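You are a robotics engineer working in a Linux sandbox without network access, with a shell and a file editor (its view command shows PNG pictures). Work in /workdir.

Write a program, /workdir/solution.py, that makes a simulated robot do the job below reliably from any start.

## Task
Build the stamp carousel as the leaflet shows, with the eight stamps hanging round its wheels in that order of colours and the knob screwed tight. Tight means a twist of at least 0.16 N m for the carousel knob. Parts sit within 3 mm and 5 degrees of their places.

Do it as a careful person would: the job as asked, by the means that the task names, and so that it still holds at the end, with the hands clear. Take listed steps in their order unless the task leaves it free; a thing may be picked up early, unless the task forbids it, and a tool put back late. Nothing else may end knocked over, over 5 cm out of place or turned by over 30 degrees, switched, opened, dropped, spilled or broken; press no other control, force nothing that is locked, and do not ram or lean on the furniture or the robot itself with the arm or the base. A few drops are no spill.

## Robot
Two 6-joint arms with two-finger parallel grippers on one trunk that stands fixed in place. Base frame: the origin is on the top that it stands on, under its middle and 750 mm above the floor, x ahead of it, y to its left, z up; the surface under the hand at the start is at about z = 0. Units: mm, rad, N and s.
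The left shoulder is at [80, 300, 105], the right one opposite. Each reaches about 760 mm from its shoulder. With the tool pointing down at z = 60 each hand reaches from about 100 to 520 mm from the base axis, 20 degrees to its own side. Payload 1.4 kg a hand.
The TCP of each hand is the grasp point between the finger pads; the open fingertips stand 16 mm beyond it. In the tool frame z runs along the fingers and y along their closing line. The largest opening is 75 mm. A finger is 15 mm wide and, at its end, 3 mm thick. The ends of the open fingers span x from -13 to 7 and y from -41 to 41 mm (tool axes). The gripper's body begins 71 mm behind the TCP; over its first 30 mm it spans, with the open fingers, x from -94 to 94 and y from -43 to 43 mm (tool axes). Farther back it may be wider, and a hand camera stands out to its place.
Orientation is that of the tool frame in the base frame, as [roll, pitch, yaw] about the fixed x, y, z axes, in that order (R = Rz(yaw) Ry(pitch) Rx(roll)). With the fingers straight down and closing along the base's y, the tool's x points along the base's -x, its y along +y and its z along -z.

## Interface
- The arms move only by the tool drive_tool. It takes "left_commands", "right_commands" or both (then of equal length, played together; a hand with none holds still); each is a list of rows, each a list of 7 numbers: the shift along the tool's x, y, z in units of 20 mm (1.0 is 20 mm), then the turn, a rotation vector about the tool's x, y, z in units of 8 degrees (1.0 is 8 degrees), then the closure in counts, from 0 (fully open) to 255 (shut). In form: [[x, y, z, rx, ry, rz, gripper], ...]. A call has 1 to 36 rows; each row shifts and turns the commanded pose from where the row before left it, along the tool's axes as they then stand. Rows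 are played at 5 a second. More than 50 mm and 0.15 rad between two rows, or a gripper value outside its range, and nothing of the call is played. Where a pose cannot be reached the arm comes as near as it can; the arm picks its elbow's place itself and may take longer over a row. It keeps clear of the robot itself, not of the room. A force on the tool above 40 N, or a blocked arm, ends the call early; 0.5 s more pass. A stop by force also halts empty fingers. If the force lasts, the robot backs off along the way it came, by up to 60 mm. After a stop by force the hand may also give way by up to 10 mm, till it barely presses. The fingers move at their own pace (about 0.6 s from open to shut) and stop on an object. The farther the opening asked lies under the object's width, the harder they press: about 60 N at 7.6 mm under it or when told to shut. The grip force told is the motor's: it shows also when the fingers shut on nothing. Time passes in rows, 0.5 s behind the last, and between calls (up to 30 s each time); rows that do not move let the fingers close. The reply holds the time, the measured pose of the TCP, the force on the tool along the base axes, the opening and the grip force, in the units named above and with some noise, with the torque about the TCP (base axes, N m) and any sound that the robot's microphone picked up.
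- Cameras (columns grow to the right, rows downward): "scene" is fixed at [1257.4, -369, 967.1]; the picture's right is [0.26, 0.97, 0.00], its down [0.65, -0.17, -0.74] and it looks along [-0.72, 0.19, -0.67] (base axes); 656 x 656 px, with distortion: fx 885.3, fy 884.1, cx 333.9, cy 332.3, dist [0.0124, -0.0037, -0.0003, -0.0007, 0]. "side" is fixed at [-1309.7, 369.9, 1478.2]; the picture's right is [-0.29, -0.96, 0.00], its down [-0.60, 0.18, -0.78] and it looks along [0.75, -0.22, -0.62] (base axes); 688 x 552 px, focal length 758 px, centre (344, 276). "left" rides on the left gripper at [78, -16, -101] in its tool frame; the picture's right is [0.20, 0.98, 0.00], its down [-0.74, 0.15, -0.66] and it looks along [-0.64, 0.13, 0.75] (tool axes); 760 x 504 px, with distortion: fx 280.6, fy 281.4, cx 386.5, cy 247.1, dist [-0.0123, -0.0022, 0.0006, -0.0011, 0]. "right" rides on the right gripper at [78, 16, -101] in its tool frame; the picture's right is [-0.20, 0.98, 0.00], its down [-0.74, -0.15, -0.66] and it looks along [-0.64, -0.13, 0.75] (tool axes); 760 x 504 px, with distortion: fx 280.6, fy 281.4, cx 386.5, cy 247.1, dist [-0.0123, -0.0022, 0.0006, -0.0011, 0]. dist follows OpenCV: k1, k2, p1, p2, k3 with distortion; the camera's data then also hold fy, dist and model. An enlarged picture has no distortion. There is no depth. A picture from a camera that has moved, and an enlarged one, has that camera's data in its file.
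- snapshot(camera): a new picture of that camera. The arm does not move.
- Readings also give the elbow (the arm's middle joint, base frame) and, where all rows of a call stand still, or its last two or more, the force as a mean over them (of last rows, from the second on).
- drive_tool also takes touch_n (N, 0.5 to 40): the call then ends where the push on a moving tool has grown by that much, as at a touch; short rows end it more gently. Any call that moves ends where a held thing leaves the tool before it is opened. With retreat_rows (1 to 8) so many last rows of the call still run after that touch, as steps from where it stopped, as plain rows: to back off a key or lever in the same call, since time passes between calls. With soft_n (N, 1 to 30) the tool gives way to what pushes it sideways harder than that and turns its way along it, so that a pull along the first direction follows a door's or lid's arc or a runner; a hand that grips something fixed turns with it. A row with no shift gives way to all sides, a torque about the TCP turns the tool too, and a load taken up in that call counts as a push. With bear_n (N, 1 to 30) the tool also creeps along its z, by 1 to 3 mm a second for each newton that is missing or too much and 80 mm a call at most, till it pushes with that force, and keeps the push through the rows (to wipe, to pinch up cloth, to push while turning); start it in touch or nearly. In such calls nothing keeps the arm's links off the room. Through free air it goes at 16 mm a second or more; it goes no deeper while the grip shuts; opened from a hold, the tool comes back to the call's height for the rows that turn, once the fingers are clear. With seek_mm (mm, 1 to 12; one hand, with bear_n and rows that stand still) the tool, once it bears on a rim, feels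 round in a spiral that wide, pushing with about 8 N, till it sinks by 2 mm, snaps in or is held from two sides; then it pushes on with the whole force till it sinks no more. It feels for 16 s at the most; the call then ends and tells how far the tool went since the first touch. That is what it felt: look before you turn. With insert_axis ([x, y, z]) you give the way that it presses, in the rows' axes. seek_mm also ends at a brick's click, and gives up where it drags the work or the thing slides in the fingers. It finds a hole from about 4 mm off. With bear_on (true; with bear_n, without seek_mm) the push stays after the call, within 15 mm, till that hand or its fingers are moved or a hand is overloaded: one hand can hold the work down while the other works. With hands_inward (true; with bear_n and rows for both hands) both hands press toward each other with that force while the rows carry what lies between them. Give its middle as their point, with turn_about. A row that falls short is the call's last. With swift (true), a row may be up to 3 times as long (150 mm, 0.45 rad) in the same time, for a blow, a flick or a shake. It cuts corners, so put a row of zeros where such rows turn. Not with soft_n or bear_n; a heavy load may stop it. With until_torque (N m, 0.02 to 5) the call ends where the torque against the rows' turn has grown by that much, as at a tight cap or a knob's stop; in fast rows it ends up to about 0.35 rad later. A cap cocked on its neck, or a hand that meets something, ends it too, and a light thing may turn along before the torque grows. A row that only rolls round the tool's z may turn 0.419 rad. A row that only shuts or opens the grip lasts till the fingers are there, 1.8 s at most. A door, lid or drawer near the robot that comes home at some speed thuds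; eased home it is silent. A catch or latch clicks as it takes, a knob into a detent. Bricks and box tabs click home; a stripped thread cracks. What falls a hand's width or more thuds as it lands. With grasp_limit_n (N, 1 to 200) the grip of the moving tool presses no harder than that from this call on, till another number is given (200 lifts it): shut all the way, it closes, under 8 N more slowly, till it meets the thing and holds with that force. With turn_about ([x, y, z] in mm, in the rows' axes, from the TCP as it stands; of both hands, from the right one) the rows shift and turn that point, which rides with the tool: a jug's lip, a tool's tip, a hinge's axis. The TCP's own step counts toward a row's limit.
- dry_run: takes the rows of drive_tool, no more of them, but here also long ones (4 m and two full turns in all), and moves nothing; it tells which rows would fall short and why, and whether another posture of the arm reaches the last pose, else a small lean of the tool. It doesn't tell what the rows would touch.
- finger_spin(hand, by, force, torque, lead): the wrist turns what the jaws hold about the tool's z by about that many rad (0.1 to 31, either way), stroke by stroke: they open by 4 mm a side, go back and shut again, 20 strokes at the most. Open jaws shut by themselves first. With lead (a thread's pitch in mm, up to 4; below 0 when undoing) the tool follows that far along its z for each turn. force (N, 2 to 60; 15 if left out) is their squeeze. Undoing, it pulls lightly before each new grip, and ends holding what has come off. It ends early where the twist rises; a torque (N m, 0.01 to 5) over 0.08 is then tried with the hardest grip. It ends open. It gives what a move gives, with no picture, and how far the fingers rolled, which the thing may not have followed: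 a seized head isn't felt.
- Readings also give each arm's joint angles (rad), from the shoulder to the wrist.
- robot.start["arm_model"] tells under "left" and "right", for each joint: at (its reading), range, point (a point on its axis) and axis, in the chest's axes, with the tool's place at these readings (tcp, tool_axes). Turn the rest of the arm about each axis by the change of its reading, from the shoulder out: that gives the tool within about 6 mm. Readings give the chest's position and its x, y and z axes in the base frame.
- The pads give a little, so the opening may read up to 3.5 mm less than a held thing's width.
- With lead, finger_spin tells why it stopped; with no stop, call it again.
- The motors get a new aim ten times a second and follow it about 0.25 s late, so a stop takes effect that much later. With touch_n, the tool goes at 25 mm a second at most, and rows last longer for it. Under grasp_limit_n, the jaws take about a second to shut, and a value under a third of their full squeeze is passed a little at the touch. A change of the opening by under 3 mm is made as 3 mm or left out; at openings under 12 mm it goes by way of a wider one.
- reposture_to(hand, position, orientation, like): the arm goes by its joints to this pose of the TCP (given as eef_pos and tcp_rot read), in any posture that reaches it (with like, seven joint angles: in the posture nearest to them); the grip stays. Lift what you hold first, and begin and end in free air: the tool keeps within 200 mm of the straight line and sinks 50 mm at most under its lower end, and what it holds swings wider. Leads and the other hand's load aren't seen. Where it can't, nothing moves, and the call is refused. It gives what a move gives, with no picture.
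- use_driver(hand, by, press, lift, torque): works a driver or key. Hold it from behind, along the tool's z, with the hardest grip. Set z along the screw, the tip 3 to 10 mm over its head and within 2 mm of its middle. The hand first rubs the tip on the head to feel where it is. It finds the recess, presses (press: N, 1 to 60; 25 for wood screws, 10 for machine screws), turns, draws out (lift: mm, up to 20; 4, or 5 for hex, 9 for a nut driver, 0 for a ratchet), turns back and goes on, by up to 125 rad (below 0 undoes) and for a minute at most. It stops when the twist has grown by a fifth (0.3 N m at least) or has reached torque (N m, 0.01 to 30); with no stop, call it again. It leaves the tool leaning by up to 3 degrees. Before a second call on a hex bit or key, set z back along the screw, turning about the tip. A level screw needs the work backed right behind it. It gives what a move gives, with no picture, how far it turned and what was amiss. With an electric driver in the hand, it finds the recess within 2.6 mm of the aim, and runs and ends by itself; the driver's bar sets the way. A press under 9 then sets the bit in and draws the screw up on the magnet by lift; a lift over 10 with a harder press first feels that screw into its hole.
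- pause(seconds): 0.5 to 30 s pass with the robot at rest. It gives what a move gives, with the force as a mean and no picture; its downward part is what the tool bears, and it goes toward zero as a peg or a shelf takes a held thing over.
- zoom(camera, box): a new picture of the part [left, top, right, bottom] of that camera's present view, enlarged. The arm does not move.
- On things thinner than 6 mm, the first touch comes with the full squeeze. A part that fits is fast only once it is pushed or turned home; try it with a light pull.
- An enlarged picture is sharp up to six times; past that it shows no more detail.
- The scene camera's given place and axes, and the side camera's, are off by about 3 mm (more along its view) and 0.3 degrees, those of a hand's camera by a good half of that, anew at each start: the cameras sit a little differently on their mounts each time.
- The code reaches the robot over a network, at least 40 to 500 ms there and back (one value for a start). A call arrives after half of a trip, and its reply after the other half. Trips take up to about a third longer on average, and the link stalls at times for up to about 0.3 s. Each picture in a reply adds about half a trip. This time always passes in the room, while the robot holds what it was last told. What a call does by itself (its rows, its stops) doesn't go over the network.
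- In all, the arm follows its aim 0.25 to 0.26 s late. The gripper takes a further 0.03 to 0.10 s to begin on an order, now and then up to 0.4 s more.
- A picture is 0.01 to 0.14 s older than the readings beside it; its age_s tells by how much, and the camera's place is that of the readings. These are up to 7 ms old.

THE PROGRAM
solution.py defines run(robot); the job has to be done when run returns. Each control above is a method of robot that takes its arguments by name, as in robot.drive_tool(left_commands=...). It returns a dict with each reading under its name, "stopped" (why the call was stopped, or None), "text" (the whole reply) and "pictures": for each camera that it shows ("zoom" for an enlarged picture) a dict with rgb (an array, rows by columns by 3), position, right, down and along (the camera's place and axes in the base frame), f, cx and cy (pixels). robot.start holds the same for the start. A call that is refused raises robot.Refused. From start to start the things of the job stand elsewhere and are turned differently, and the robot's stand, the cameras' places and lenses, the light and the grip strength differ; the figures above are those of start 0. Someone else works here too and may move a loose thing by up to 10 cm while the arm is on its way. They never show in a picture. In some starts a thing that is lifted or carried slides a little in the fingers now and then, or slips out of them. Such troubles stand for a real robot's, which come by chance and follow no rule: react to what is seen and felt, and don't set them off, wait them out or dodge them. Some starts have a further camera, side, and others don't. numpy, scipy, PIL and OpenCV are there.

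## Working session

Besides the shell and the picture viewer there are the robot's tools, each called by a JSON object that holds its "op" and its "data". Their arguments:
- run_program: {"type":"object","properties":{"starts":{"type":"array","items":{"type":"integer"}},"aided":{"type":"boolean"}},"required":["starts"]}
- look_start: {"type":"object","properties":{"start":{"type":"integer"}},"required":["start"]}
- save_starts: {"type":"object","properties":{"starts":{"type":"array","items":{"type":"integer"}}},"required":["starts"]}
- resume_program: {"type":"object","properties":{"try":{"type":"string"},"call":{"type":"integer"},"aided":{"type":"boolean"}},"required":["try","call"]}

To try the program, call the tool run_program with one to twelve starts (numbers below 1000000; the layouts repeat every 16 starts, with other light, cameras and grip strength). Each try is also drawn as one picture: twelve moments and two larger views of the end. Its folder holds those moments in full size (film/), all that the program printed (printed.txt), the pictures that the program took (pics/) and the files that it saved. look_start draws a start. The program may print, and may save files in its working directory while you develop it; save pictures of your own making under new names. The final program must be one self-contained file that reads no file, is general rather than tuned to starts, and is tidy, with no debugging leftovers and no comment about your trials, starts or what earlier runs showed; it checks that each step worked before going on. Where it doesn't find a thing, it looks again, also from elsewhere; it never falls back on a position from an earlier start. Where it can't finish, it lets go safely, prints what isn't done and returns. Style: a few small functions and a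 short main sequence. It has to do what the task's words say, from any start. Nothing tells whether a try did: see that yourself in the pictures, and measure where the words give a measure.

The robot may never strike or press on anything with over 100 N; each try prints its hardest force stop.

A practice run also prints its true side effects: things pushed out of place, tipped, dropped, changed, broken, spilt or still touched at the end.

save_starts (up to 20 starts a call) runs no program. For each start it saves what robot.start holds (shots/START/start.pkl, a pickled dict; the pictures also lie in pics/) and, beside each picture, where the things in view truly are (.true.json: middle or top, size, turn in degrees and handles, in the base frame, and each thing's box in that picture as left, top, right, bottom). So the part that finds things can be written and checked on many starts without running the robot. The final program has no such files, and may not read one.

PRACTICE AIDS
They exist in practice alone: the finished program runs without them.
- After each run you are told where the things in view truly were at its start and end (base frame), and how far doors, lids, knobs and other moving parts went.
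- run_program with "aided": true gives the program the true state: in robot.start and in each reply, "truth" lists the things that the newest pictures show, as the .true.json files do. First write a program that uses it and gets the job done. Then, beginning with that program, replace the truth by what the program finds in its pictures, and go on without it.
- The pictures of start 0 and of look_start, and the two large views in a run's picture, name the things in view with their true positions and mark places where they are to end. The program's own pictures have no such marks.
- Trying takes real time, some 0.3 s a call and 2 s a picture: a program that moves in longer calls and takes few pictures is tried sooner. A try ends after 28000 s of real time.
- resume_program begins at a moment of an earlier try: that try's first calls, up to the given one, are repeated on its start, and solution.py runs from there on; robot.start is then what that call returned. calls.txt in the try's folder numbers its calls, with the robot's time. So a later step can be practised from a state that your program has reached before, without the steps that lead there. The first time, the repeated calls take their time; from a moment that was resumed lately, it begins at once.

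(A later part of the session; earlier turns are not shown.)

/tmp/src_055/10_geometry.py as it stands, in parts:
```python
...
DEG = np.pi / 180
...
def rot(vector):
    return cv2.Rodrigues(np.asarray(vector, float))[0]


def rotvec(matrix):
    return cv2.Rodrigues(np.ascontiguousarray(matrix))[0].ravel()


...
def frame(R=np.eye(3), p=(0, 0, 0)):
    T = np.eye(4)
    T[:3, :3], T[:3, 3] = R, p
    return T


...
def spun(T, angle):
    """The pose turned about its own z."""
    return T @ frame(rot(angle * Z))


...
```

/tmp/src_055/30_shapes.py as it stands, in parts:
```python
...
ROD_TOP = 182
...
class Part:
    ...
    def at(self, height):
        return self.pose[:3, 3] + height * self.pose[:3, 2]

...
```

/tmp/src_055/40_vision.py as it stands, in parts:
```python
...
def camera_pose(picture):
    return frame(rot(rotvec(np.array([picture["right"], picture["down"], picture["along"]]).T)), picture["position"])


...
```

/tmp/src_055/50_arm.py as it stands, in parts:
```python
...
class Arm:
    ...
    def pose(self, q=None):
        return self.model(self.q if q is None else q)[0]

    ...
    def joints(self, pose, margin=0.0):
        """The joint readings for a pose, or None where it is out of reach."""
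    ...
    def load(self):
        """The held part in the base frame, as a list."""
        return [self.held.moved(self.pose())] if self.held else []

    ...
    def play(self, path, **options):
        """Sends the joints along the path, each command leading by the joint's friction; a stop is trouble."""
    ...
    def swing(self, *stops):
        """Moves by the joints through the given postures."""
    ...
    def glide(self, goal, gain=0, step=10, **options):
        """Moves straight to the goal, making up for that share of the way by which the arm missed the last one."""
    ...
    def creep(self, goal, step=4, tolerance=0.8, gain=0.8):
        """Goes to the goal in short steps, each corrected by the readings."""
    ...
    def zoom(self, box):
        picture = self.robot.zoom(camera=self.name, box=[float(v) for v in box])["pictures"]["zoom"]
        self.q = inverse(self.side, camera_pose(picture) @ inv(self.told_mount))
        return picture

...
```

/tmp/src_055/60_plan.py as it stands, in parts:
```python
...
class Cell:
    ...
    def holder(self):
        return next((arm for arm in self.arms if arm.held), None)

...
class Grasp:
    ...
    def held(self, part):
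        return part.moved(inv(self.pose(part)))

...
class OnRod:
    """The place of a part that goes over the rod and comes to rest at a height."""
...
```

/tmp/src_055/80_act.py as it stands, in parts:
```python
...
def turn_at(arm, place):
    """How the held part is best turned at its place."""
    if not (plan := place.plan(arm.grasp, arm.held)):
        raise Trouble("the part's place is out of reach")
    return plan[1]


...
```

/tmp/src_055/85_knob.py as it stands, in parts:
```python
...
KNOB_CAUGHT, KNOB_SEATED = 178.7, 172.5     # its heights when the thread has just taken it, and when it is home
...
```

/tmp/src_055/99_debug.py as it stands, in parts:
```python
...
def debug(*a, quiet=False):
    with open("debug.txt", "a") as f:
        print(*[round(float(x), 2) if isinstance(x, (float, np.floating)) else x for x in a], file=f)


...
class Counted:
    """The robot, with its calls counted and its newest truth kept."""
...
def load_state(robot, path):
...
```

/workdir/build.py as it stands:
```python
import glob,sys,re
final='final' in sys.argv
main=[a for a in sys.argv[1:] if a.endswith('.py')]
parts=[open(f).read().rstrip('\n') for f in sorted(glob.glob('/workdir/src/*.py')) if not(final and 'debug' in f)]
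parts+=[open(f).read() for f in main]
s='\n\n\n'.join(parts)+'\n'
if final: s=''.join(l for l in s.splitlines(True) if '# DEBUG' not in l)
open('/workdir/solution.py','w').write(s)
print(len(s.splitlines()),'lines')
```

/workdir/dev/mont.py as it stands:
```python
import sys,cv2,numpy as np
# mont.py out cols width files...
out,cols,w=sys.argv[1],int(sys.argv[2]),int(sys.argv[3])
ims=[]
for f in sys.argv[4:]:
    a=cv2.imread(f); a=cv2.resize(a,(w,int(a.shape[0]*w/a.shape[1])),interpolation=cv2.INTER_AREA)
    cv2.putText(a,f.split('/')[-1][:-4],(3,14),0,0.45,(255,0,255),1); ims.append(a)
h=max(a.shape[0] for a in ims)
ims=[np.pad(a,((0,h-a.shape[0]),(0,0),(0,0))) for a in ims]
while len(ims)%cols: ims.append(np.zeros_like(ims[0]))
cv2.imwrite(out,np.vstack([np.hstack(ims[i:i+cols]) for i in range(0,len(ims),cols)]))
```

```bash
cd /workdir/runs/055_start4006/dbg && python3 /workdir/dev/mont.py /tmp/m1.png 2 760 185_measure.jpg 186_measure.jpg 191_measure.jpg 192_measure.jpg 203_measure.jpg 204_measure.jpg; cat /workdir/src/40_vision.py
```

```text
# ---------------------------------------------------------------- pictures

BLUR = 0.5          # by about so many pixels blur makes a dark part look thinner
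TRUST = 0.3         # neighbouring edge points err alike, so each counts for less than one


def camera_pose(picture):
    return frame(rot(rotvec(np.array([picture["right"], picture["down"], picture["along"]]).T)), picture["position"])


class View:
    """A picture with its camera. It is masked where the hand shows, and the other arm if that is nearer than depth."""

    def __init__(self, picture, pose, own_balls, other_balls, depth):
        self.rgb, self.pose = picture["rgb"], pose
        self.f, self.centre = picture["f"], np.array([picture["cx"], picture["cy"]])
        self.size = np.array(self.rgb.shape[1::-1])
        self.image = np.sqrt(self.rgb.astype(np.float32) + 6) * 16
        self.fields, self.tones = {}, []
        balls = np.vstack([own_balls, other_balls[self.depth(other_balls[:, :3]) < depth]])
        self.mask = ~self.silhouette([[*ball[:3], *unit(ball[:3] - self.eye()), ball[3], 0] for ball in balls], 0.7)

    def silhouette(self, cylinders, margin=0):
        image = np.zeros(self.rgb.shape[:2], np.uint8)
        circle = np.array([level(a) for a in np.arange(12) * np.pi / 6])
        for *values, radius, half in cylinders:
            centre, axis = np.reshape(values, (2, 3))
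            across = unit(np.cross(axis, self.pose[:3, 1] + 0.01))
            rim = centre + (radius + margin) * circle @ [across, np.cross(axis, across), axis]
            ends = np.vstack([rim - (half + margin) * axis, rim + (half + margin) * axis])
            if self.depth(ends).min() > 15:
                cv2.fillConvexPoly(image, cv2.convexHull(self.px(ends).astype(np.int32)), 1)
        return image > 0

    def cover(self, cylinders):
        """Leaves what these cylinders hide out of all further searches."""
        self.mask, self.fields = self.mask & ~self.silhouette(cylinders, 1), {}

    def tone(self, shape):
        """For each pixel, from 0 to 1: whether it is wooden (for a stamp) or black (for the other parts)."""
        if not self.tones:
            smooth = cv2.blur(self.rgb, (3, 3)).astype(np.float32) + 4
            red, green, blue = np.moveaxis(smooth, 2, 0)
            grey = smooth.max(2)
            small = cv2.resize(grey, None, fx=1 / 12, fy=1 / 12, interpolation=cv2.INTER_AREA)
            around = cv2.resize(cv2.blur(cv2.dilate(small, np.ones((15, 15))), (5, 5)), tuple(self.size))
            wooden = 5 * np.minimum(red - blue, 4 * (red - green)) / red - 0.4
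            black = 2.8 - 4 * (2 * grey - smooth.min(2)) / around
            self.tones = [tone.clip(0, 1).astype(np.float16) for tone in (black, wooden)]
        return self.tones[shape is STAMP]

    def tone_at(self, shape, points):
        x, y = np.moveaxis(self.px(points).clip(0, self.size - 1).astype(int), -1, 0)
        return self.tone(shape)[y, x].astype(np.float32)

    def eye(self):
        return self.pose[:3, 3]

    def depth(self, points):
        return (points - self.eye()) @ self.pose[:3, 2]

    def px(self, points):
        local = (np.asarray(points, float) - self.eye()) @ self.pose[:3, :3]
        return self.f * local[..., :2] / np.maximum(local[..., 2:], 1) + self.centre

    def sees(self, points):
        u = self.px(points)
        inside = ((u > 3) & (u < self.size - 4)).all(-1)
        u = np.where(inside[..., None], u, 0).astype(int)
        return inside & self.mask[u[..., 1], u[..., 0]]

    def normals(self, points, tangents):
        t = unit(self.px(points + 0.01 * tangents) - self.px(points) + 1e-12)
        return np.c_[t[:, 1], -t[:, 0]]

    def field(self, blur):
        """The edges as pairs of bytes: vectors of a strength up to 100, at twice their normal's angle."""
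        if blur not in self.fields:
            smooth = cv2.GaussianBlur(self.image, (0, 0), 1.0)
            gx, gy = cv2.Sobel(smooth, -1, 1, 0) / 8, cv2.Sobel(smooth, -1, 0, 1) / 8
            xx, yy, xy = ((a * b).sum(2) for a, b in ((gx, gx), (gy, gy), (gx, gy)))
            z = np.dstack([xx - yy, 2 * xy]) * (self.mask / (xx + yy + 20))[..., None]
            z = cv2.GaussianBlur(z, (0, 0), blur) * max(1, blur / 1.5)
            z[[0, -1]] = z[:, [0, -1]] = 0
            self.fields[blur] = np.rint(100 * z).clip(-127, 127).astype(np.int8).view(np.int16).ravel()
        return self.fields[blur]

    def scores(self, points, tangents, shifts, blur):
        """How well a contour fits the edges, for each of many small shifts (of all its points, or of each)."""
        n = self.normals(points, tangents)
        K = (np.array([[self.f, 0, self.centre[0] + 0.5], [0, self.f, self.centre[1] + 0.5], [0, 0, 1]])
             @ self.pose[:3, :3].T).astype(np.float32)
        here, there = (points - self.eye()).astype(np.float32) @ K.T, shifts.astype(np.float32) @ K.T
        x, y, depth = (here[:, i] + there[..., i] for i in range(3))
        x, y = (np.clip(u / np.maximum(depth, 1), 0, size - 1).astype(np.int32) for u, size in zip((x, y), self.size))
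        wanted = np.c_[n[:, 0] ** 2 - n[:, 1] ** 2, 2 * n[:, 0] * n[:, 1]].astype(np.float32).ravel()
        return self.field(blur).take(y * int(self.size[0]) + x).view(np.int8) @ wanted / (100 * len(n))

    def outline(self, part, others, step_px):
        """The part's edges that neither itself, the others nor the robot hide."""
        eye = apply(inv(part.pose), self.eye())
        points, tangents = part.shape.contour(eye, step_px * norm(eye) / self.f)
        points, tangents = apply(part.pose, points), tangents @ part.pose[:3, :3].T
        seen = self.sees(points)
        for other in others:
            if other is not part and seen.any():
                seen[seen] = ~other.hides(points[seen], self.eye())
        return points[seen], tangents[seen]

    def edges(self, pixels, normals, reach):
        """For each pixel, the way along its normal to the likeliest edge, and that edge's weight."""
        way = np.arange(-reach - 3, reach + 3.01, 0.5)
        rows = []
        for aside in (-1.5, 0, 1.5):
            u = (pixels + aside * normals[:, ::-1] * [-1, 1])[:, None] + normals[:, None] * way[:, None]
            rows.append(cv2.remap(self.image, np.float32(u), None, cv2.INTER_LINEAR, borderMode=cv2.BORDER_REPLICATE))
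        slope = 2 * norm(gaussian_filter1d(sum(rows) / 3, 1.6, axis=1, order=1), axis=2)
        askew = norm(gaussian_filter1d(rows[2] - rows[0], 1.6, axis=1), axis=2)[:, 6:-6] / 2
        a, b, c, way = slope[:, 5:-7], slope[:, 6:-6], slope[:, 7:-5], way[6:-6]
        merit = np.sqrt(b) * np.exp(-0.7 * (way / reach) ** 2) * ((b >= a) & (b >= c) & (b > 1.5) & (b > askew))
        best = np.arange(len(pixels)), merit.argmax(1)
        a, b, c = a[best], b[best], c[best]
        peak = way[best[1]] + 0.25 * (a - c) / np.minimum(a - 2 * b + c, -1e-6)
        return peak, (merit[best] > 0) * b ** 2 / (b ** 2 + 16)

    def colour(self, point, radius):
        x, y = self.px(point).clip(0, self.size - 1).astype(int)
        r = max(1, int(radius * self.f / max(self.depth(point), 30)))
        return np.median(self.rgb[max(y - r, 0):y + r + 1, max(x - r, 0):x + r + 1].reshape(-1, 3), axis=0)


def spread(sigma, axes=np.eye(3)):
    """Three shifts and three turns along the axes, as the columns of a matrix: how far a pose may be off."""
    return np.kron(np.eye(2), axes) * np.maximum(sigma, 1e-6)


@dataclass(eq=False)
class Freedom:
    """How some parts may be off together, in all views or in one: about a centre, by the columns of the doubt."""
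    parts: list
    centre: np.ndarray
    doubt: np.ndarray
    view: View = None
    x = np.zeros(6)

    def moves(self, part, view):
        return part in self.parts and self.view in (None, view)


class Fit:
    """Lays the outlines of parts on the edges in pictures, as far as their freedoms allow."""

    def __init__(self, parts):
        self.parts, self.freedoms, self.hits = list(parts), [], {}

    def free(self, *args):
        freedom = Freedom(*args)
        self.freedoms = sorted([*self.freedoms, freedom], key=lambda f: (f.view is not None, len(f.parts)))
        return freedom

    def motion(self, part, view=None, first=0):
        motion = np.eye(4)
        for freedom in self.freedoms[first:]:
            if freedom.moves(part, view):
                motion = twist(freedom.x, freedom.centre) @ motion
        return motion

    def placed(self, part, view=None):
        return part.moved(self.motion(part, view))

    def pivot(self, freedom, view):
        return apply(self.motion(freedom.parts[0], view, self.freedoms.index(freedom)), freedom.centre)

    def outlines(self, view, parts, step_px):
        """For each of the parts, its edges in the view."""
        placed_now = {part: self.placed(part, view) for part in self.parts}
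        return [view.outline(placed_now[part], placed_now.values(), step_px) for part in parts]

    def search(self, freedom, *views):
        """Sets a freedom roughly, within twice its doubt."""
        several_ways = np.sum(norm(freedom.doubt, axis=0) > 1e-5) > 1
        draws = np.random.default_rng(0).uniform(-2, 2, (2500 if several_ways else 100, 6))
        draws[0] = 0
        for blur, width in ((5, 1), (3, 0.35), (1.5, 0.12)):
            x, scores, count = width * draws @ freedom.doubt.T, 0, 0
            for view in views:
                points, tangents = (np.vstack(e) for e in zip(*self.outlines(view, freedom.parts, 7)))
                if len(points) >= 10:
                    some = slice(None, None, len(points) // 300 + 1)
                    shifts = x[:, None, :3] + np.cross(x[:, None, 3:], points[some] - self.pivot(freedom, view))
                    scores += len(points) * view.scores(points[some], tangents[some], shifts, blur)
                    count += len(points)
            freedom.x = freedom.x + x[np.argmax(scores / max(count, 1) - 0.002 * width ** 2 * (draws ** 2).sum(1))]

    def equations(self, view, part, points, tangents, reach):
        """For each point: how the freedoms move it across its edge, how a wider part does, its misfit and weight."""
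        pixels, normals = view.px(points), view.normals(points, tangents)
        pixel = norm(points - view.eye(), axis=1).mean() / view.f
        slack = 1 + 0.15 / pixel
        G = np.stack([((view.px(points + 0.01 * e) - pixels) * normals).sum(1) * 100 for e in (X, Y, Z)], 1) / slack
        J = [f.moves(part, view) * np.c_[G, np.cross(points - self.pivot(f, view), G)] @ f.doubt for f in self.freedoms]
        pose = self.placed(part, view).pose
        outward = unit(apply(inv(pose), points) * [1, 1, 0] + 1e-9) @ pose[:3, :3].T
        way, weight = view.edges(pixels, normals, reach * slack)
        return np.hstack(J), np.hypot(0.15, BLUR * pixel) * (G * outward).sum(1, keepdims=True), way / slack, weight

    def align(self, views):
        """Sets all freedoms finely. A part may look a little wider than it is, so widths say little about depth."""
        for reach in (5, 3, 2, 2):
            blocks = {(view, part): self.equations(view, part, *edges, reach) for view in views
                      for part, edges in zip(self.parts, self.outlines(view, self.parts, 4)) if len(edges[0]) > 3}
            if not blocks:
                return
            J, wider, way, weight = zip(*blocks.values())
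            J, way, weight = np.c_[np.vstack(J), block_diag(*wider)], np.concatenate(way), np.concatenate(weight)
            x = np.r_[np.ravel([np.linalg.solve(f.doubt, f.x) for f in self.freedoms]), np.zeros(len(blocks))]
            step = 0 * x
            for scale in np.maximum(reach / np.array([1.5, 2, 3, 3]), 1.2):
                w = TRUST * weight / (1 + ((way - J @ step) / scale) ** 2) ** 2
                step = np.linalg.solve(J.T @ (J * w[:, None]) + np.eye(len(x)), J.T @ (w * way) - x)
            for i, freedom in enumerate(self.freedoms):
                freedom.x = freedom.x + freedom.doubt @ step[6 * i:6 * i + 6]
        hits = (abs(way - J @ step) < 1) & (weight > 0.2)
        self.hits = dict(zip(blocks, np.split(hits, np.cumsum([len(w) for w in wider]))))

    def share(self, parts, view=None):
        """The share of these parts' outline that lies on edges, in one view or in all."""
        hits = np.concatenate([[], *(h for (v, p), h in self.hits.items() if p in parts and view in (None, v))])
        return hits.sum() / max(len(hits), 16)


def fit(view, part, doubt, centre=None):
    """The part moved onto its outline in the view, with the share of the outline that fits as its score."""
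    fitting = Fit([part])
    fitting.search(fitting.free([part], part.middle() if centre is None else centre, doubt), view)
    fitting.align([view])
    found = fitting.placed(part)
    found.score = fitting.share([part])
    return found
```

View /tmp/m1.png

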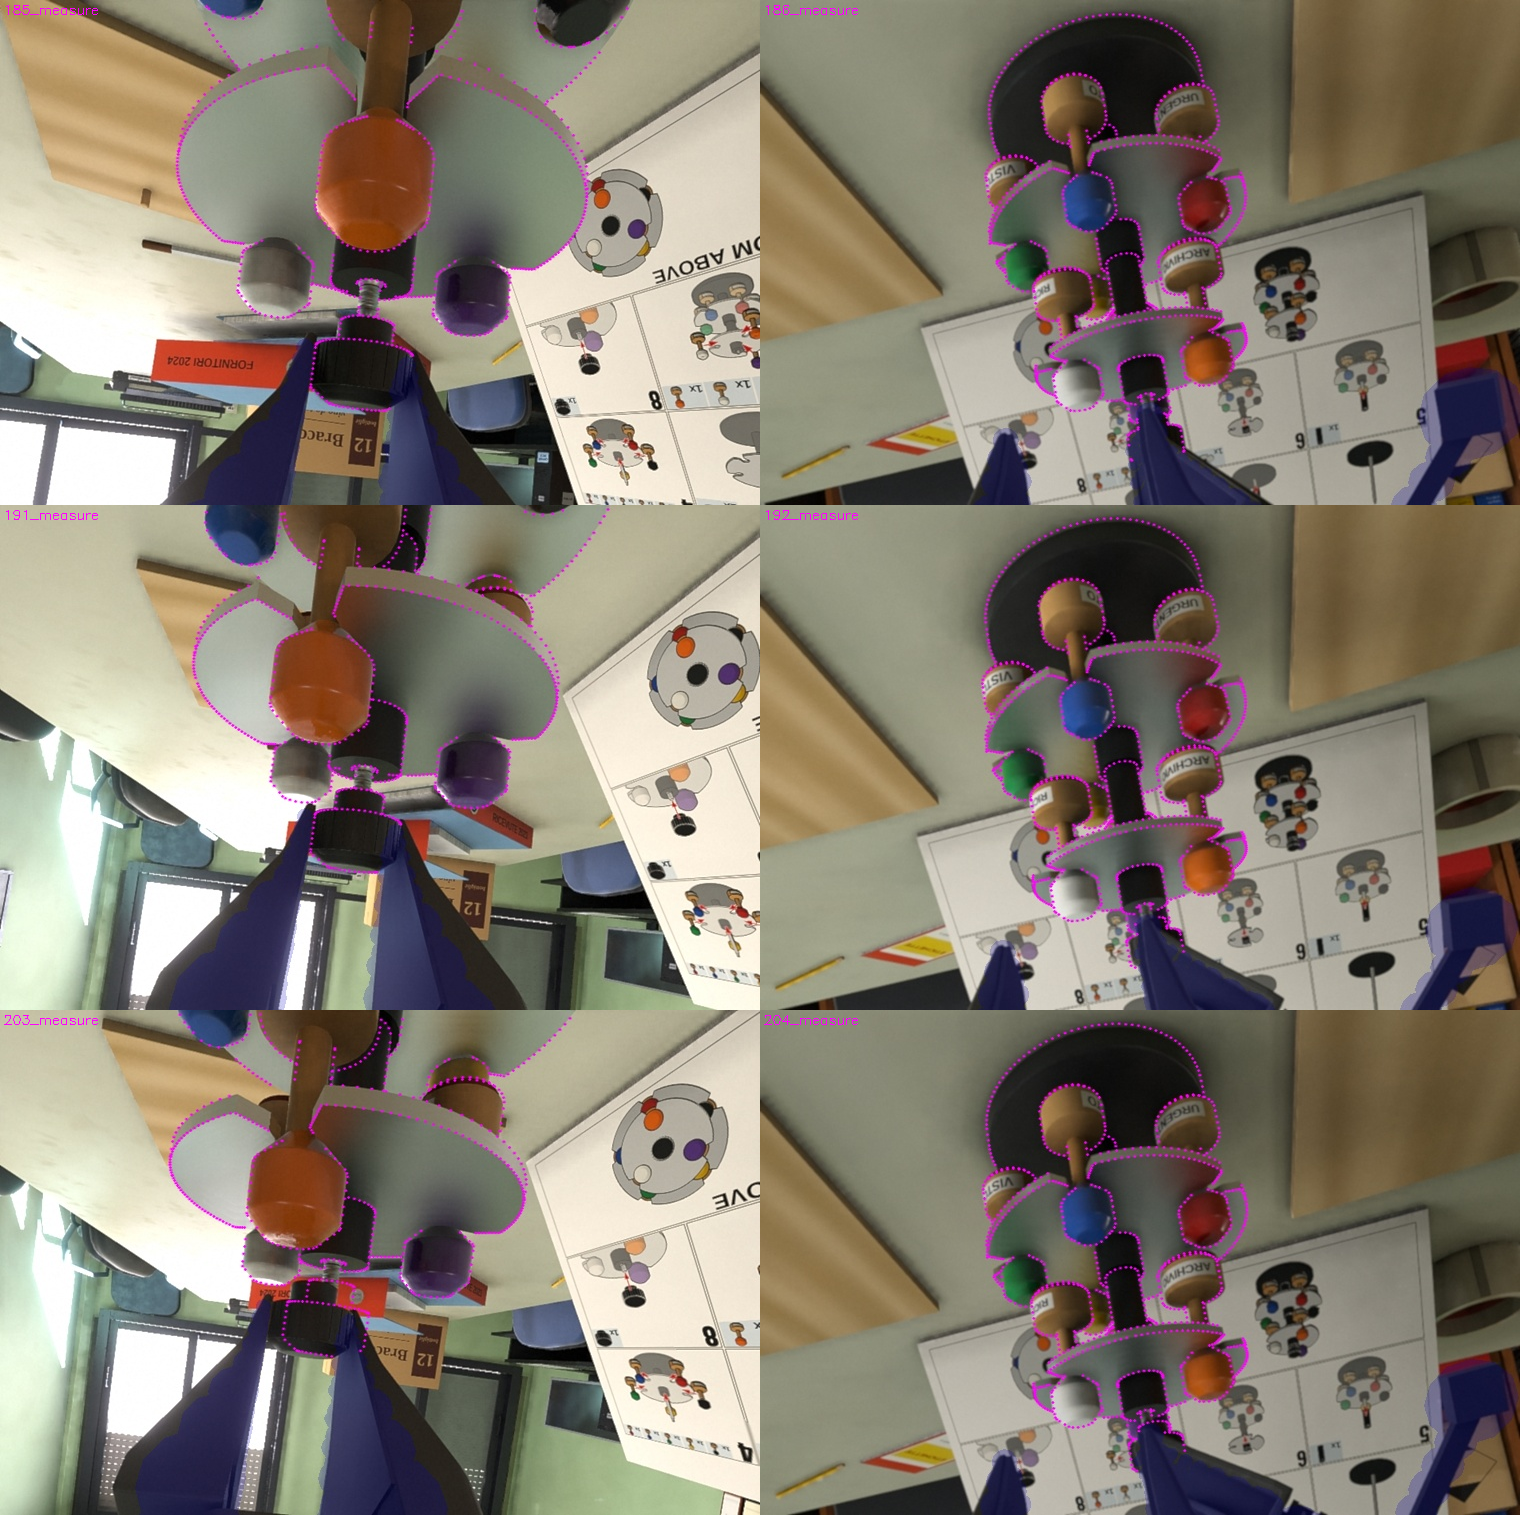

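```bash
cd /workdir/runs/055_start4006/dbg && python3 /workdir/dev/mont.py /tmp/m1.png 2 760 257_measure.jpg 258_measure.jpg $(ls ../../055_start4008/dbg/*measure.jpg | tail -26 | head -2) $(ls ../../055_start4013/dbg/*measure.jpg | tail -26 | head -2); cd /workdir; for d in runs/05[25]_*; do echo $d; grep -B2 "over the thread" $d/debug.txt | grep "^measure" | cut -c1-80 | head -7; done; grep -n "^measure" runs/055_start4006/debug.txt | sed -n 1,60p | cut -c1-84 | awk 'NR%3==0'
```

```text
runs/052_start3010
measure right [0.88 0.82 0.91 0.67] [-1.1 -1.1  0.7 -0.9  1.2 -0.1] [0.05] [-0.0
measure right [0.83 0.81 0.97 0.78] [-0.2 -0.2  0.6  0.5 -0.2 -0. ] [-0.32] [-0.
measure right [0.81 0.81 0.93 0.74] [-0.2 -0.7  0.5 -0.1 -0.1  0. ] [0.07] [0.17
measure right [0.84 0.82 0.91 0.83] [-0.4 -0.3  0.6 -0.1  0.2 -0. ] [0.] [0.09] 
measure right [0.84 0.81 0.83 0.73] [-0.2 -0.2  0.8 -0.6  0.9 -0. ] [-0.06] [-0.
runs/052_start3015
measure right [0.85 0.81 0.94 0.58] [-1.2 -0.6  1.2  0.1  0.3 -0. ] [0.96] [0.64
measure right [0.8  0.79 0.94 0.78] [-1.   0.1  0.6  0.1  0.2  0. ] [-0.32] [-0.
measure right [0.8  0.8  0.92 0.82] [-0.9  0.6  0.6  0.2  0.2 -0. ] [0.16] [0.08
measure right [0.81 0.79 0.94 0.81] [-0.8  0.8  0.3  0.1  0.2 -0. ] [0.01] [0.03
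measure right [0.83 0.79 0.93 0.78] [-0.5  0.7  0.4  0.   0.3 -0. ] [0.07] [0.16
runs/052_start3017
measure right [0.9  0.82 0.91 0.31] [-0.7 -0.7  1.2 -0.5  0.5 -0. ] [0.1] [0.02]
measure right [0.92 0.84 0.94 0.68] [-0.2  0.8  0.8  0.7  0.  -0.1] [0.05] [0.15
measure right [0.92 0.83 0.92 0.61] [-0.   0.5  0.5  0.   0.1 -0. ] [0.06] [0.06
measure right [0.9  0.84 0.86 0.67] [ 0.2  0.7  0.6 -0.1  0.3 -0.1] [0.03] [-0.0
measure right [0.89 0.83 0.98 0.56] [ 0.   0.9  0.7  0.1  0.2 -0. ] [0.01] [-0.0
measure right [0.87 0.84 0.92 0.53] [ 0.3  0.9  0.6 -0.6  0.7  0. ] [-0.31] [-0.
runs/052_start3018
measure left [0.92 0.89 0.87 0.71] [-0.5  0.6  0.7  0.2  0.4  0. ] [-0.3] [-0.35
measure left [0.85 0.89 0.86 0.59] [ 0.5 -0.5  0.   0.2  0.5  0. ] [-0.07] [-0.2
measure left [0.84 0.88 0.89 0.6 ] [ 0.2 -0.3 -0.3 -0.1  0.3  0.1] [0.05] [0.19]
measure left [0.87 0.88 0.81 0.62] [ 0.5 -0.3  0.1 -0.3 -0.1  0.1] [0.01] [0.17]
measure left [0.9  0.88 0.89 0.73] [ 0.8 -0.6 -0.1 -0.2 -0.2  0. ] [0.01] [0.13]
measure left [0.89 0.88 0.92 0.63] [ 0.8 -0.8  0.   0.4  0.2  0. ] [0.07] [0.04]
measure left [0.87 0.89 0.8  0.57] [ 0.7 -0.5 -0.2  0.4  0.1  0. ] [0.09] [0.05]
runs/052_start3023
measure right [0.85 0.83 0.86 0.76] [-0.7 -1.2  0.7 -1.1  1.1 -0.1] [-0.42] [-0.
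measure right [0.81 0.84 0.92 0.73] [-0.2 -0.5 -0.   0.3 -0.2  0. ] [-0.02] [0.2
measure right [0.82 0.84 0.9  0.71] [ 0.2 -0.1 -0.2  0.2 -0.2  0. ] [0.11] [0.11
measure right [0.81 0.86 0.89 0.78] [ 0.4 -0.  -0.4 -0.9  0.4  0. ] [-0.08] [-0.
runs/055_start4005
runs/055_start4006
measure left [0.9  0.74 0.73 0.62] [-2.9  1.2  1.6 -1.5 -0.2  0.1] [-0.47] [-0.4
measure left [0.86 0.72 0.87 0.56] [-0.8 -0.4  0.3  0.6  0.9 -0.1] [-0.07] [0.] 
measure left [0.85 0.73 0.84 0.38] [-1.2 -0.3  0.7  0.2  0.4 -0.1] [0.03] [0.03]
measure left [0.85 0.72 0.92 0.18] [-0.7 -0.7  0.4 -0.3 -0.3 -0.2] [0.14] [-0.02
measure left [0.81 0.72 0.89 0.27] [-2.5  0.9  0.9 -0.3 -0.  -0.1] [-0.05] [-0.0
measure left [0.84 0.72 0.78 0.72] [-2.2  1.   1.   0.5  0.6 -0.1] [-0.15] [-0.0
measure left [0.83 0.72 0.41 0.69] [-1.3  1.3  0.5  0.3  0.3  0. ] [0.12] [0.12]
runs/055_start4008
measure right [0.87 0.82 0.81 0.85] [-0.7 -0.9 -0.2 -0.2  0.6 -0.1] [-0.24] [-0.
measure right [0.85 0.8  0.71 0.81] [ 0.4 -0.4 -0.3  0.4 -0.4 -0. ] [-0.21] [-0.
measure right [0.84 0.8  0.71 0.85] [ 0.5 -0.5 -0.6 -0.  -0.2 -0. ] [0.14] [0.08
measure right [0.86 0.81 0.76 0.78] [ 0.9 -0.2 -0.6 -0.4  0.   0. ] [-0.31] [-0.
runs/055_start4013
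measure right [0.91 0.79 0.91 0.57] [-0.5 -1.7 -0.1 -0.6  0.7 -0.2] [0.22] [-0.0
measure right [0.88 0.8  0.86 0.55] [ 0.3 -0.3 -0.3  0.3 -0.1 -0. ] [-0.47] [-0.
measure right [0.86 0.79 0.79 0.54] [ 0.4 -0.5 -0.3 -0.  -0.1 -0. ] [-0.] [-0.14
measure right [0.89 0.79 0.84 0.56] [ 0.3 -0.3 -0.4 -0.5  0.2 -0. ] [0.26] [0.35
measure right [0.89 0.79 0.88 0.59] [ 0.4 -0.4 -0.2 -0.  -0.  -0. ] [0.33] [0.4]
measure right [0.89 0.81 0.94 0.76] [ 0.5 -0.3 -0.3 -0.3  0.2 -0.1] [0.28] [0.07
measure right [0.87 0.77 0.8  0.7 ] [ 0.3 -0.2 -0.3 -0.1  0.4 -0.1] [-0.35] [-0.
runs/055_start4014
measure right [0.85 0.8  0.94 0.67] [-1.1 -1.7  0.7 -0.6  0.5 -0.1] [0.73] [0.18
measure right [0.82 0.83 0.9  0.73] [-0.2 -0.6  0.1  0.3 -0.1 -0. ] [-0.02] [-0.
measure right [0.81 0.81 0.84 0.76] [-0.2 -0.6  0.1  0.2 -0.  -0. ] [0.18] [0.21
measure right [0.8  0.81 0.93 0.7 ] [-0.1  0.2 -0.4  0.1 -0.   0. ] [0.04] [0.35
measure right [0.87 0.81 0.85 0.73] [-0.1  0.2  0.1 -0.7  0.7 -0. ] [0.04] [0.37
81:measure right [0.89 0.9  0.99 0.61] [-0.3  0.5  0.4 -0.  -0.  -0. ] [-0.  -0.1 -0
115:measure right [0.91 0.91 0.89 0.82] [ 0.  -0.3 -0.5 -0.   0.1  0.1] [-1.2 -1.6  
127:measure right [0.92 0.91 0.9  0.86] [ 0.1 -0.6 -0.5 -0.1  0.  -0. ] [-0.3  0.6  
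155:measure right [0.8  0.89 0.85 0.78] [0.] [-0.1 -0.4  0.  -0.5  0.3 -0. ] [ 0.2  
183:measure left [0.81 0.8  0.8  0.76] [-1.1 -0.2  0.8  0.1  0.7 -0.1] [-0.12] [-0.9
197:measure left [0.78 0.83 0.   0.  ] [0.06] [ 0.6 -0.4 -0.4 -0.3  0.1 -0. ] [ 0.8 
224:measure right [0.76 0.8  0.77 0.65] [ 0.4  0.1 -0.6 -0.3 -0.   0.1] [-0.13] [ 0.
249:measure right [0.75 0.82 0.8  0.54] [ 0.6 -0.1 -0.5 -0.2 -0.   0. ] [-0.02] [ 0.
277:measure left [0.81 0.84 0.84 0.8 ] [-1.7  0.7  0.5  1.9  0.8 -0. ] [-0.27] [ 1.2
291:measure left [0.73 0.83 0.   0.  ] [0.47] [ 1.3  1.5 -0.4 -0.   0.2 -0. ] [-1.1 
316:measure right [0.81 0.81 0.96 0.84] [-0.3 -0.5 -0.2 -0.2  0.1  0. ] [-0.02] [ 0.
340:measure right [0.83 0.83 0.91 0.71] [ 0.  -0.3 -0.3 -0.2  0.1 -0.1] [-0.14] [ 0.
364:measure right [0.91 0.82 0.74 0.77] [0.02] [ 0.8  0.4 -0.5 -1.3  1.8 -0.1] [0.1]
378:measure right [0.89 0.81 0.   0.  ] [0.02] [-0.11] [-0.2  0.7  0.1 -0.1  0.1 -0.
406:measure left [0.83 0.79 0.66 0.78] [-1.6  0.3  0.7 -0.5  0.2 -0. ] [0.86] [0.04]
431:measure right [0.84 0.81 0.88 0.76] [ 0.3 -0.4 -1.   1.  -0.4 -0. ] [1.03] [0.53
445:measure right [0.84 0.81 0.   0.  ] [-0.06] [-0.22] [ 0.9 -1.8  0.6  0.1  0.  -0
483:measure left [0.85 0.73 0.84 0.38] [-1.2 -0.3  0.7  0.2  0.4 -0.1] [0.03] [0.03]
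492:measure left [0.84 0.72 0.78 0.72] [-2.2  1.   1.   0.5  0.6 -0.1] [-0.15] [-0.0
504:measure left [0.86 0.73 0.43 0.55] [-0.2 -0.   0.1  0.8  0.8 -0.1] [0.17] [0.06]
```

View /tmp/m1.png

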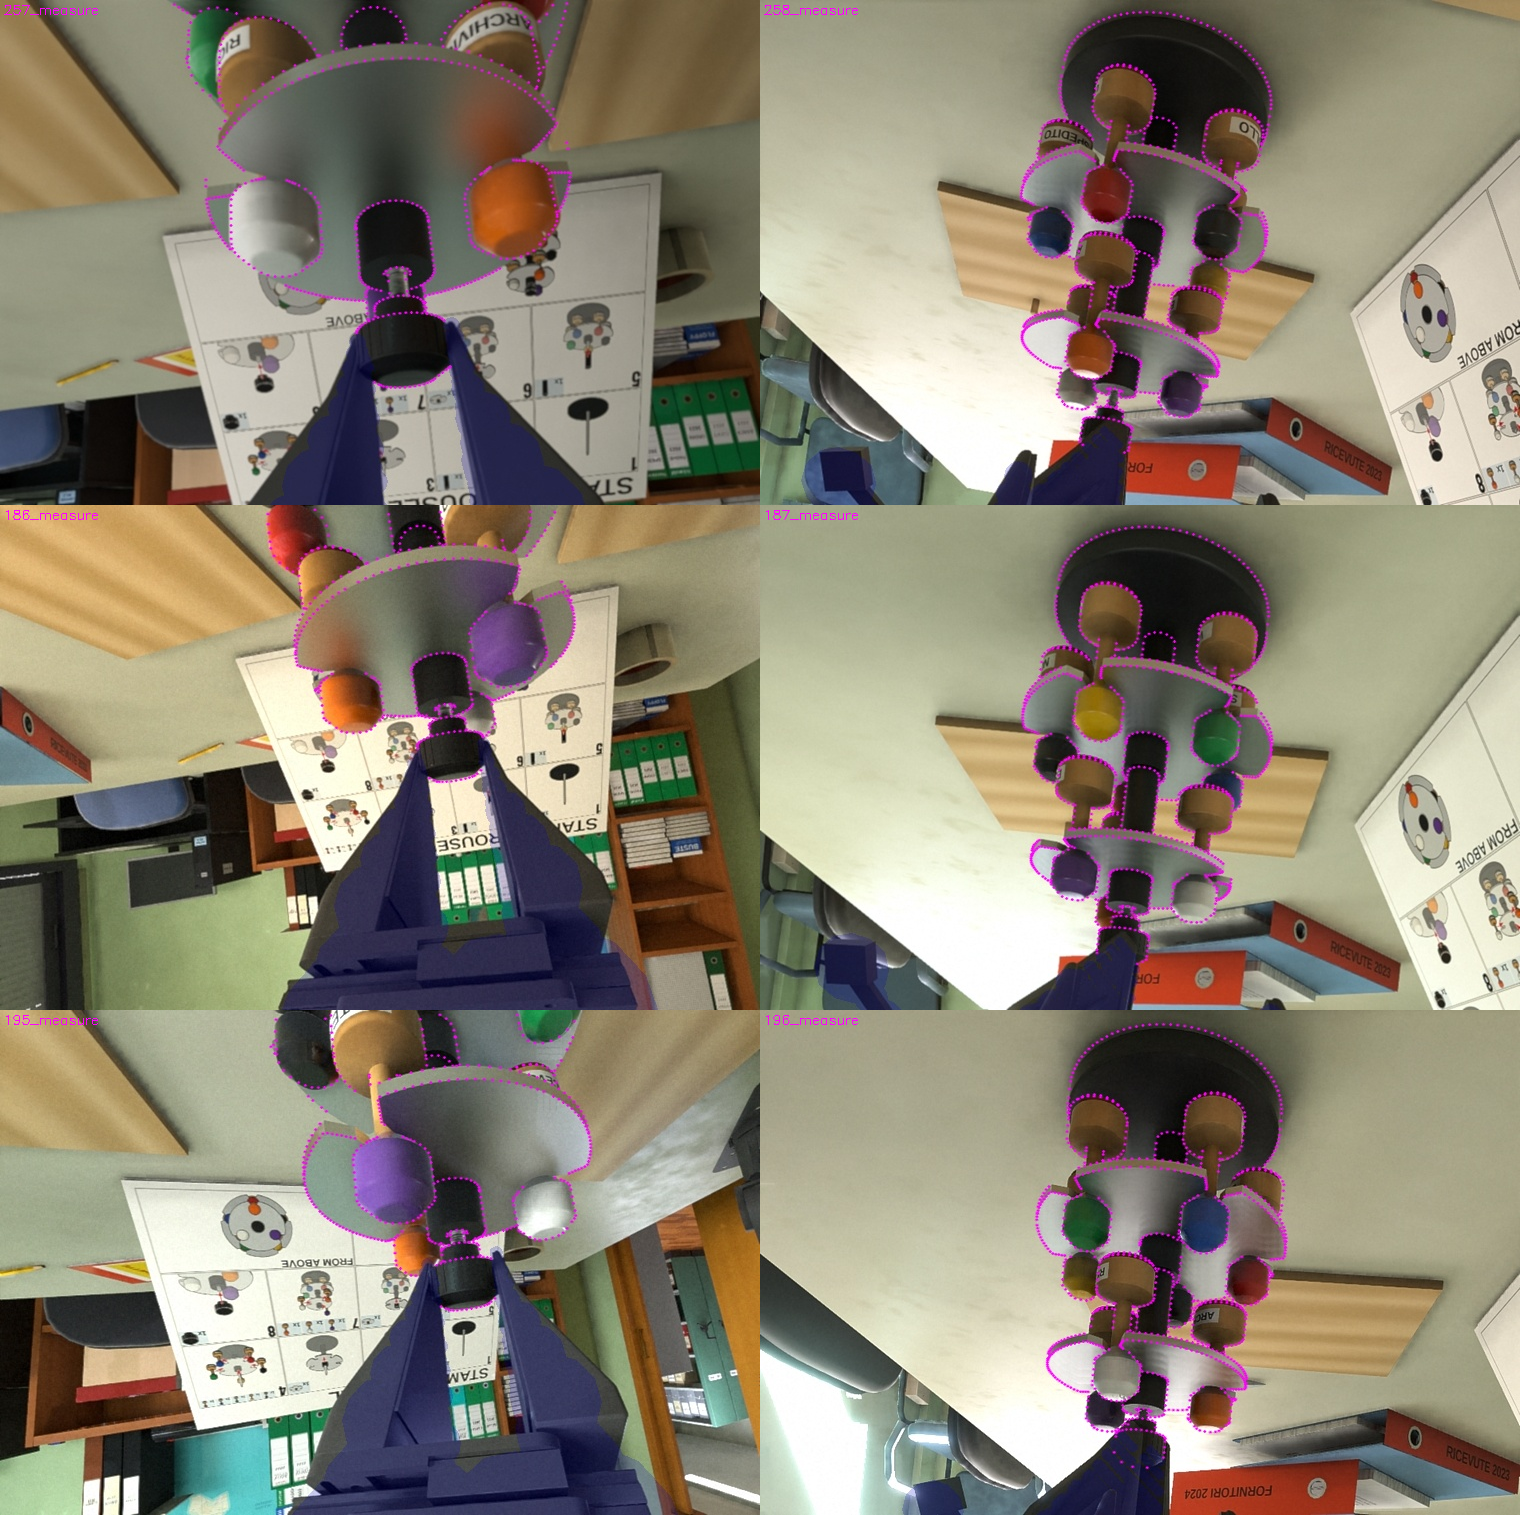

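```bash
cd /workdir && cat > dev/r_q.py <<'EOF'
def run(robot):
    robot = Counted(robot, 791)
    cell = load_state(robot, "/workdir/runs/055_start4006/state_trouble0.pkl")
    arm = cell.holder()
    place = OnRod(cell, KNOB_CAUGHT, twirl=18 * DEG)
    turn = turn_at(arm, place)
    def over(height, twirl):
        return spun(place.at(ROD_TOP + height), turn + twirl * place.twirl) @ inv(arm.held.pose)
    def check(tag):
        a = arm.pose(); t0 = arm.reply["time"]
        arm.zoom([0, 0, 100, 66]); b = arm.pose()
        arm.zoom([0, 0, 100, 66]); b2 = arm.pose()
        arm.play([arm.aim]); c = arm.pose()
        arm.zoom([0, 0, 100, 66]); d = arm.pose()
        debug(tag, "zoom-reply", (b - a)[:3, 3], "zoom2-zoom", (b2 - b)[:3, 3], "still-zoom2", (c - b2)[:3, 3], "zoom3-still", (d - c)[:3, 3], round(arm.reply["time"] - t0, 1))
    arm.creep(over(12, 1)); check("creep")
    for k, tw in enumerate(np.linspace(0.9, -1, 12), 1):
        arm.glide(over(12, tw), np.array([0.8, 0.8, 0.2]))
        if k % 3 == 0: check("twirl")
    arm.creep(over(15, 0), step=8, tolerance=3); check("creep")
    arm.creep(over(12, 1), tolerance=0.6); check("creep")
    arm.creep(over(10, 1), tolerance=0.6); check("creep")
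    arm.swing(arm.joints(over(60, 0))); check("swing")
    arm.swing(arm.joints(over(25, 0))); check("swing")
EOF
python3 build.py dev/r_q.py
```

```text
2183 lines
```

{"op": "resume_program", "data": {"try": "055_start4006", "call": 791}}

```text
start 4006: the program ran to its end; ended at 1004 s after 67 calls; force stops 0; side effects: sc knob is still touched; picture: runs/056_start4006/film.png
truly, at the start (base frame, mm): carousel foot middle [351.0, -51.0, 91.0], turned -57.0 degrees; spacer tube middle [112.0, 69.0, 36.0], turned -108.0 degrees; large stamp wheel middle [235.0, 173.0, 19.0], turned -37.0 degrees; urgent stamp middle [440.0, -224.0, 43.0], turned -49.0 degrees; shipped stamp middle [89.0, 116.0, 43.0], turned -91.0 degrees; checked stamp middle [434.0, -316.0, 43.0], turned -49.0 degrees; draft stamp middle [173.0, 67.0, 43.0], turned -45.0 degrees; void stamp middle [154.0, -4.0, 43.0], turned 127.0 degrees; spacer tube middle [502.0, -342.0, 36.0], turned -49.0 degrees; small stamp wheel middle [615.0, -166.0, 19.0], turned -140.0 degrees; filed stamp middle [219.0, 21.0, 43.0], turned -45.0 degrees; received stamp middle [391.0, -266.0, 43.0], turned -49.0 degrees; export stamp middle [483.0, -273.0, 43.0], turned -49.0 degrees; carousel knob middle [666.0, -312.0, 12.0], turned -117.0 degrees; right stamp board middle [517.0, -244.0, 12.0], turned -49.0 degrees; tape roll middle [403.0, 382.0, 24.0], turned -135.0 degrees
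truly, at the end (base frame, mm): carousel foot middle [351.0, -51.0, 91.0], turned -57.0 degrees; spacer tube middle [351.0, -51.0, 46.0], turned -106.0 degrees; large stamp wheel middle [351.0, -51.0, 84.0], turned -40.0 degrees; urgent stamp middle [303.0, -31.0, 65.0], turned -21.0 degrees; shipped stamp middle [317.0, -91.0, 65.0], turned -141.0 degrees; checked stamp middle [378.0, -95.0, 65.0], turned -25.0 degrees; draft stamp middle [401.0, -39.0, 65.0], turned -83.0 degrees; void stamp middle [354.0, 1.0, 65.0], turned 171.0 degrees; spacer tube middle [351.0, -51.0, 123.0], turned -46.0 degrees; small stamp wheel middle [351.0, -51.0, 161.0], turned -112.0 degrees; filed stamp middle [314.0, -36.0, 142.0], turned -30.0 degrees; received stamp middle [356.0, -89.0, 142.0], turned 19.0 degrees; export stamp middle [381.0, -27.0, 142.0], turned -18.0 degrees; carousel knob middle [344.0, -53.0, 218.0], turned 33.0 degrees; left stamp board middle [205.0, 99.0, 12.0], turned -45.0 degrees; stamp carousel leaflet middle [557.0, 150.0, 133.0], turned -47.0 degrees
```

```bash
cd /workdir && cat runs/056_start4006/debug.txt; cat runs/056_start4006/printed.txt
```

```text
  crept 3 4 [ 0.49  0.07 -0.5 ]
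creep zoom-reply [-1.69 -0.19  0.58] zoom2-zoom [0. 0. 0.] still-zoom2 [ 1.59  0.18 -0.58] zoom3-still [-1.69 -0.19  0.59] 1.0
twirl zoom-reply [-1.75 -0.1   0.5 ] zoom2-zoom [ 0.02  0.03 -0.01] still-zoom2 [ 1.63  0.06 -0.6 ] zoom3-still [-1.62 -0.04  0.58] 0.9
twirl zoom-reply [-1.92  0.29  0.43] zoom2-zoom [ 0.02 -0.08 -0.11] still-zoom2 [ 1.9  -0.21 -0.42] zoom3-still [-1.86  0.36  0.41] 0.9
twirl zoom-reply [-1.98  0.04  0.87] zoom2-zoom [ 0.01  0.01 -0.  ] still-zoom2 [ 1.96 -0.05 -0.77] zoom3-still [-1.95  0.06  0.78] 1.0
twirl zoom-reply [-1.93  0.6   0.62] zoom2-zoom [0.02 0.01 0.02] still-zoom2 [ 1.9  -0.62 -0.52] zoom3-still [-1.79  0.62  0.64] 0.9
  crept 1 1 [-1.62 -0.92  0.75]
creep zoom-reply [-1.71 -0.28  0.83] zoom2-zoom [-0.03 -0.03  0.17] still-zoom2 [ 1.73  0.2  -0.8 ] zoom3-still [-1.74 -0.21  0.8 ] 0.9
  crept 1 6 [-0.02  0.58  0.97]
creep zoom-reply [-1.55  0.07  0.65] zoom2-zoom [-0.2   0.1  -0.13] still-zoom2 [ 1.55 -0.07 -1.03] zoom3-still [-1.57  0.14  0.72] 0.9
  crept 1 2 [-0.02  0.27  0.49]
creep zoom-reply [-1.58 -0.17  0.67] zoom2-zoom [-0.   -0.01  0.  ] still-zoom2 [ 1.58  0.17 -0.57] zoom3-still [-1.58 -0.18  0.58] 0.9
swing zoom-reply [-1.77  0.3   0.83] zoom2-zoom [ 0.01 -0.08 -0.11] still-zoom2 [ 1.85 -0.32 -0.73] zoom3-still [-1.73  0.34  0.85] 0.9
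swing zoom-reply [-1.83  0.16  0.77] zoom2-zoom [-0.1  -0.   -0.02] still-zoom2 [ 1.43  0.25 -0.84] zoom3-still [-1.89  0.18  0.64] 1.0
```

{"op": "save_starts", "data": {"starts": [4006,4013,3018]}}

```text
shots/4006: start.pkl, pics/000_scene.true.json, pics/000_right.true.json, pics/000_left.true.json, pics/000_side.true.json
shots/4013: start.pkl, pics/000_scene.true.json, pics/000_right.true.json, pics/000_left.true.json, pics/000_side.true.json
shots/3018: start.pkl, pics/000_scene.true.json, pics/000_right.true.json, pics/000_left.true.json, pics/000_side.true.json
```

```bash
cd /workdir/dev && cat ../src/55_calibrate.py; cat > q23.py <<'EOF'
from p1 import *
for s,run in ((4006,'055'),(4013,'055'),(3018,'052')):
    S=pickle.load(open(f'../shots/{s}/start.pkl','rb'))
    arms=pickle.load(open(f'../runs/{run}_start{s}/state_01.pkl','rb'))[0]
    for a in arms:
        n=a['name']; r,p,y=S[n+'_tcp_rot']
        T=frame(rot(y*Z)@rot(p*Y)@rot(r*X),S[n+'_eef_pos'])
        M=inv(T)@camera_pose(S['pictures'][n])
        D=a['told_mount']@inv(M)
        print(s,n,'start mount',M[:3,3],'used',a['told_mount'][:3,3],'diff at TCP',D[:3,3],rotvec(D[:3,:3])/DEG, 'calibrated', a['mount'][:3,3], S[n+'_eef_pos'],S[n+'_tcp_rot'])
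EOF
python3 q23.py; head -5 ../runs/055_start4006/calls.txt
```

```text
# ---------------------------------------------------------------- calibration

# Expected size and spread of an arm's errors: joint offsets, shift of its base, shift and turn of its camera.
ERROR_MEAN = np.r_[np.array([0, 0.3, -0.2, 0, 0, 0]) * DEG, np.zeros(9)]
ERROR_SIGMA = np.r_[np.array([0.4, 0.5, 0.4, 4, 2, 2.5]) * DEG, [30] * 3, 1.2, 1.2, 1.5, [0.2 * DEG] * 3]


def sighting(arm, view, foot):
    return arm, arm.q, apply(inv(view.pose), [foot.at(0), foot.at(ROD_TOP)])


def calibrate(arms, sightings):
    """Sets the arms' errors so that all sightings of the rod show one upright rod on the table; returns its place."""
    def misfits(x):
        gauge = []
        for arm, error in zip(arms, x[2:].reshape(2, -1) * ERROR_SIGMA + ERROR_MEAN):
            arm.offsets, arm.shift, arm.mount = error[:6], error[6:9], arm.told_mount @ twist(error[9:], np.zeros(3))
            usual = tool([300, 300 * arm.side, 130], 0, 0)
            gauge += [*(arm.pose(inverse(arm.side, usual)) - usual)[:3, 3] / 4]
        rods = [apply(arm.pose(q) @ arm.mount, ends) - [[*x[:2], 0], [*x[:2], ROD_TOP]] for arm, q, ends in sightings]
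        return np.r_[np.ravel(rods) / 1.5, x[2:], gauge]

    x = least_squares(misfits, np.r_[300, np.zeros(31)]).x
    worst = abs(misfits(x)[:6 * len(sightings)]).reshape(-1, 6).max(1)
    debug("calibrated", x[:2], worst, *(arm.offsets / DEG for arm in arms))  # DEBUG
    if worst.max() > 5 and len(sightings) > 2:
        del sightings[worst.argmax()]
        return calibrate(arms, sightings)
    return np.array([*x[:2], 0])
4006 left start mount [  78.47  -15.14 -100.29] used [  78.54  -15.19 -100.29] diff at TCP [0.1  0.01 0.02] [ 0.02  0.01 -0.07] calibrated [  79.27  -14.75 -100.47] [301.4, 295.4, 142.6] [-3.133, -0.031, -3.14]
4006 right start mount [  77.36   15.89 -101.14] used [  77.26   15.79 -101.15] diff at TCP [-0.14 -0.02 -0.02] [-0.02 -0.01 -0.04] calibrated [  79.55   16.35 -101.91] [397.0, -295.1, 119.4] [3.133, -0.032, -3.14]
4013 left start mount [  79.19  -16.39 -100.45] used [  79.19  -16.29 -100.45] diff at TCP [-0.01  0.05  0.  ] [0.01 0.   0.03] calibrated [  80.21  -16.57 -100.56] [304.2, 296.2, 139.8] [-3.135, -0.021, -3.138]
4013 right start mount [  77.1    16.15 -101.2 ] used [  77.1    16.15 -101.1 ] diff at TCP [-0.04  0.05  0.08] [-0.01 -0.01 -0.03] calibrated [  76.21   15.79 -100.07] [397.1, -295.8, 119.4] [3.136, -0.032, 3.14]
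3018 left start mount [  78.    -17.4  -100.46] used [  78.    -17.4  -100.56] diff at TCP [ 0.   -0.01 -0.1 ] [-0.01  0.    0.02] calibrated [  78.13  -16.24 -100.69] [234.3, 501.5, 115.7] [3.135, -0.002, -3.136]
3018 right start mount [  77.47   16.75 -101.54] used [  77.57   16.65 -101.44] diff at TCP [ 0.07 -0.04  0.09] [-0.01 -0.01 -0.03] calibrated [  79.03   17.16 -102.83] [397.2, -295.5, 123.0] [3.135, -0.019, 3.14]
1 0.8 s drive_tool
2 0.8 s zoom
3 1.6 s drive_tool
4 1.7 s zoom
5 4.9 s drive_tool
```

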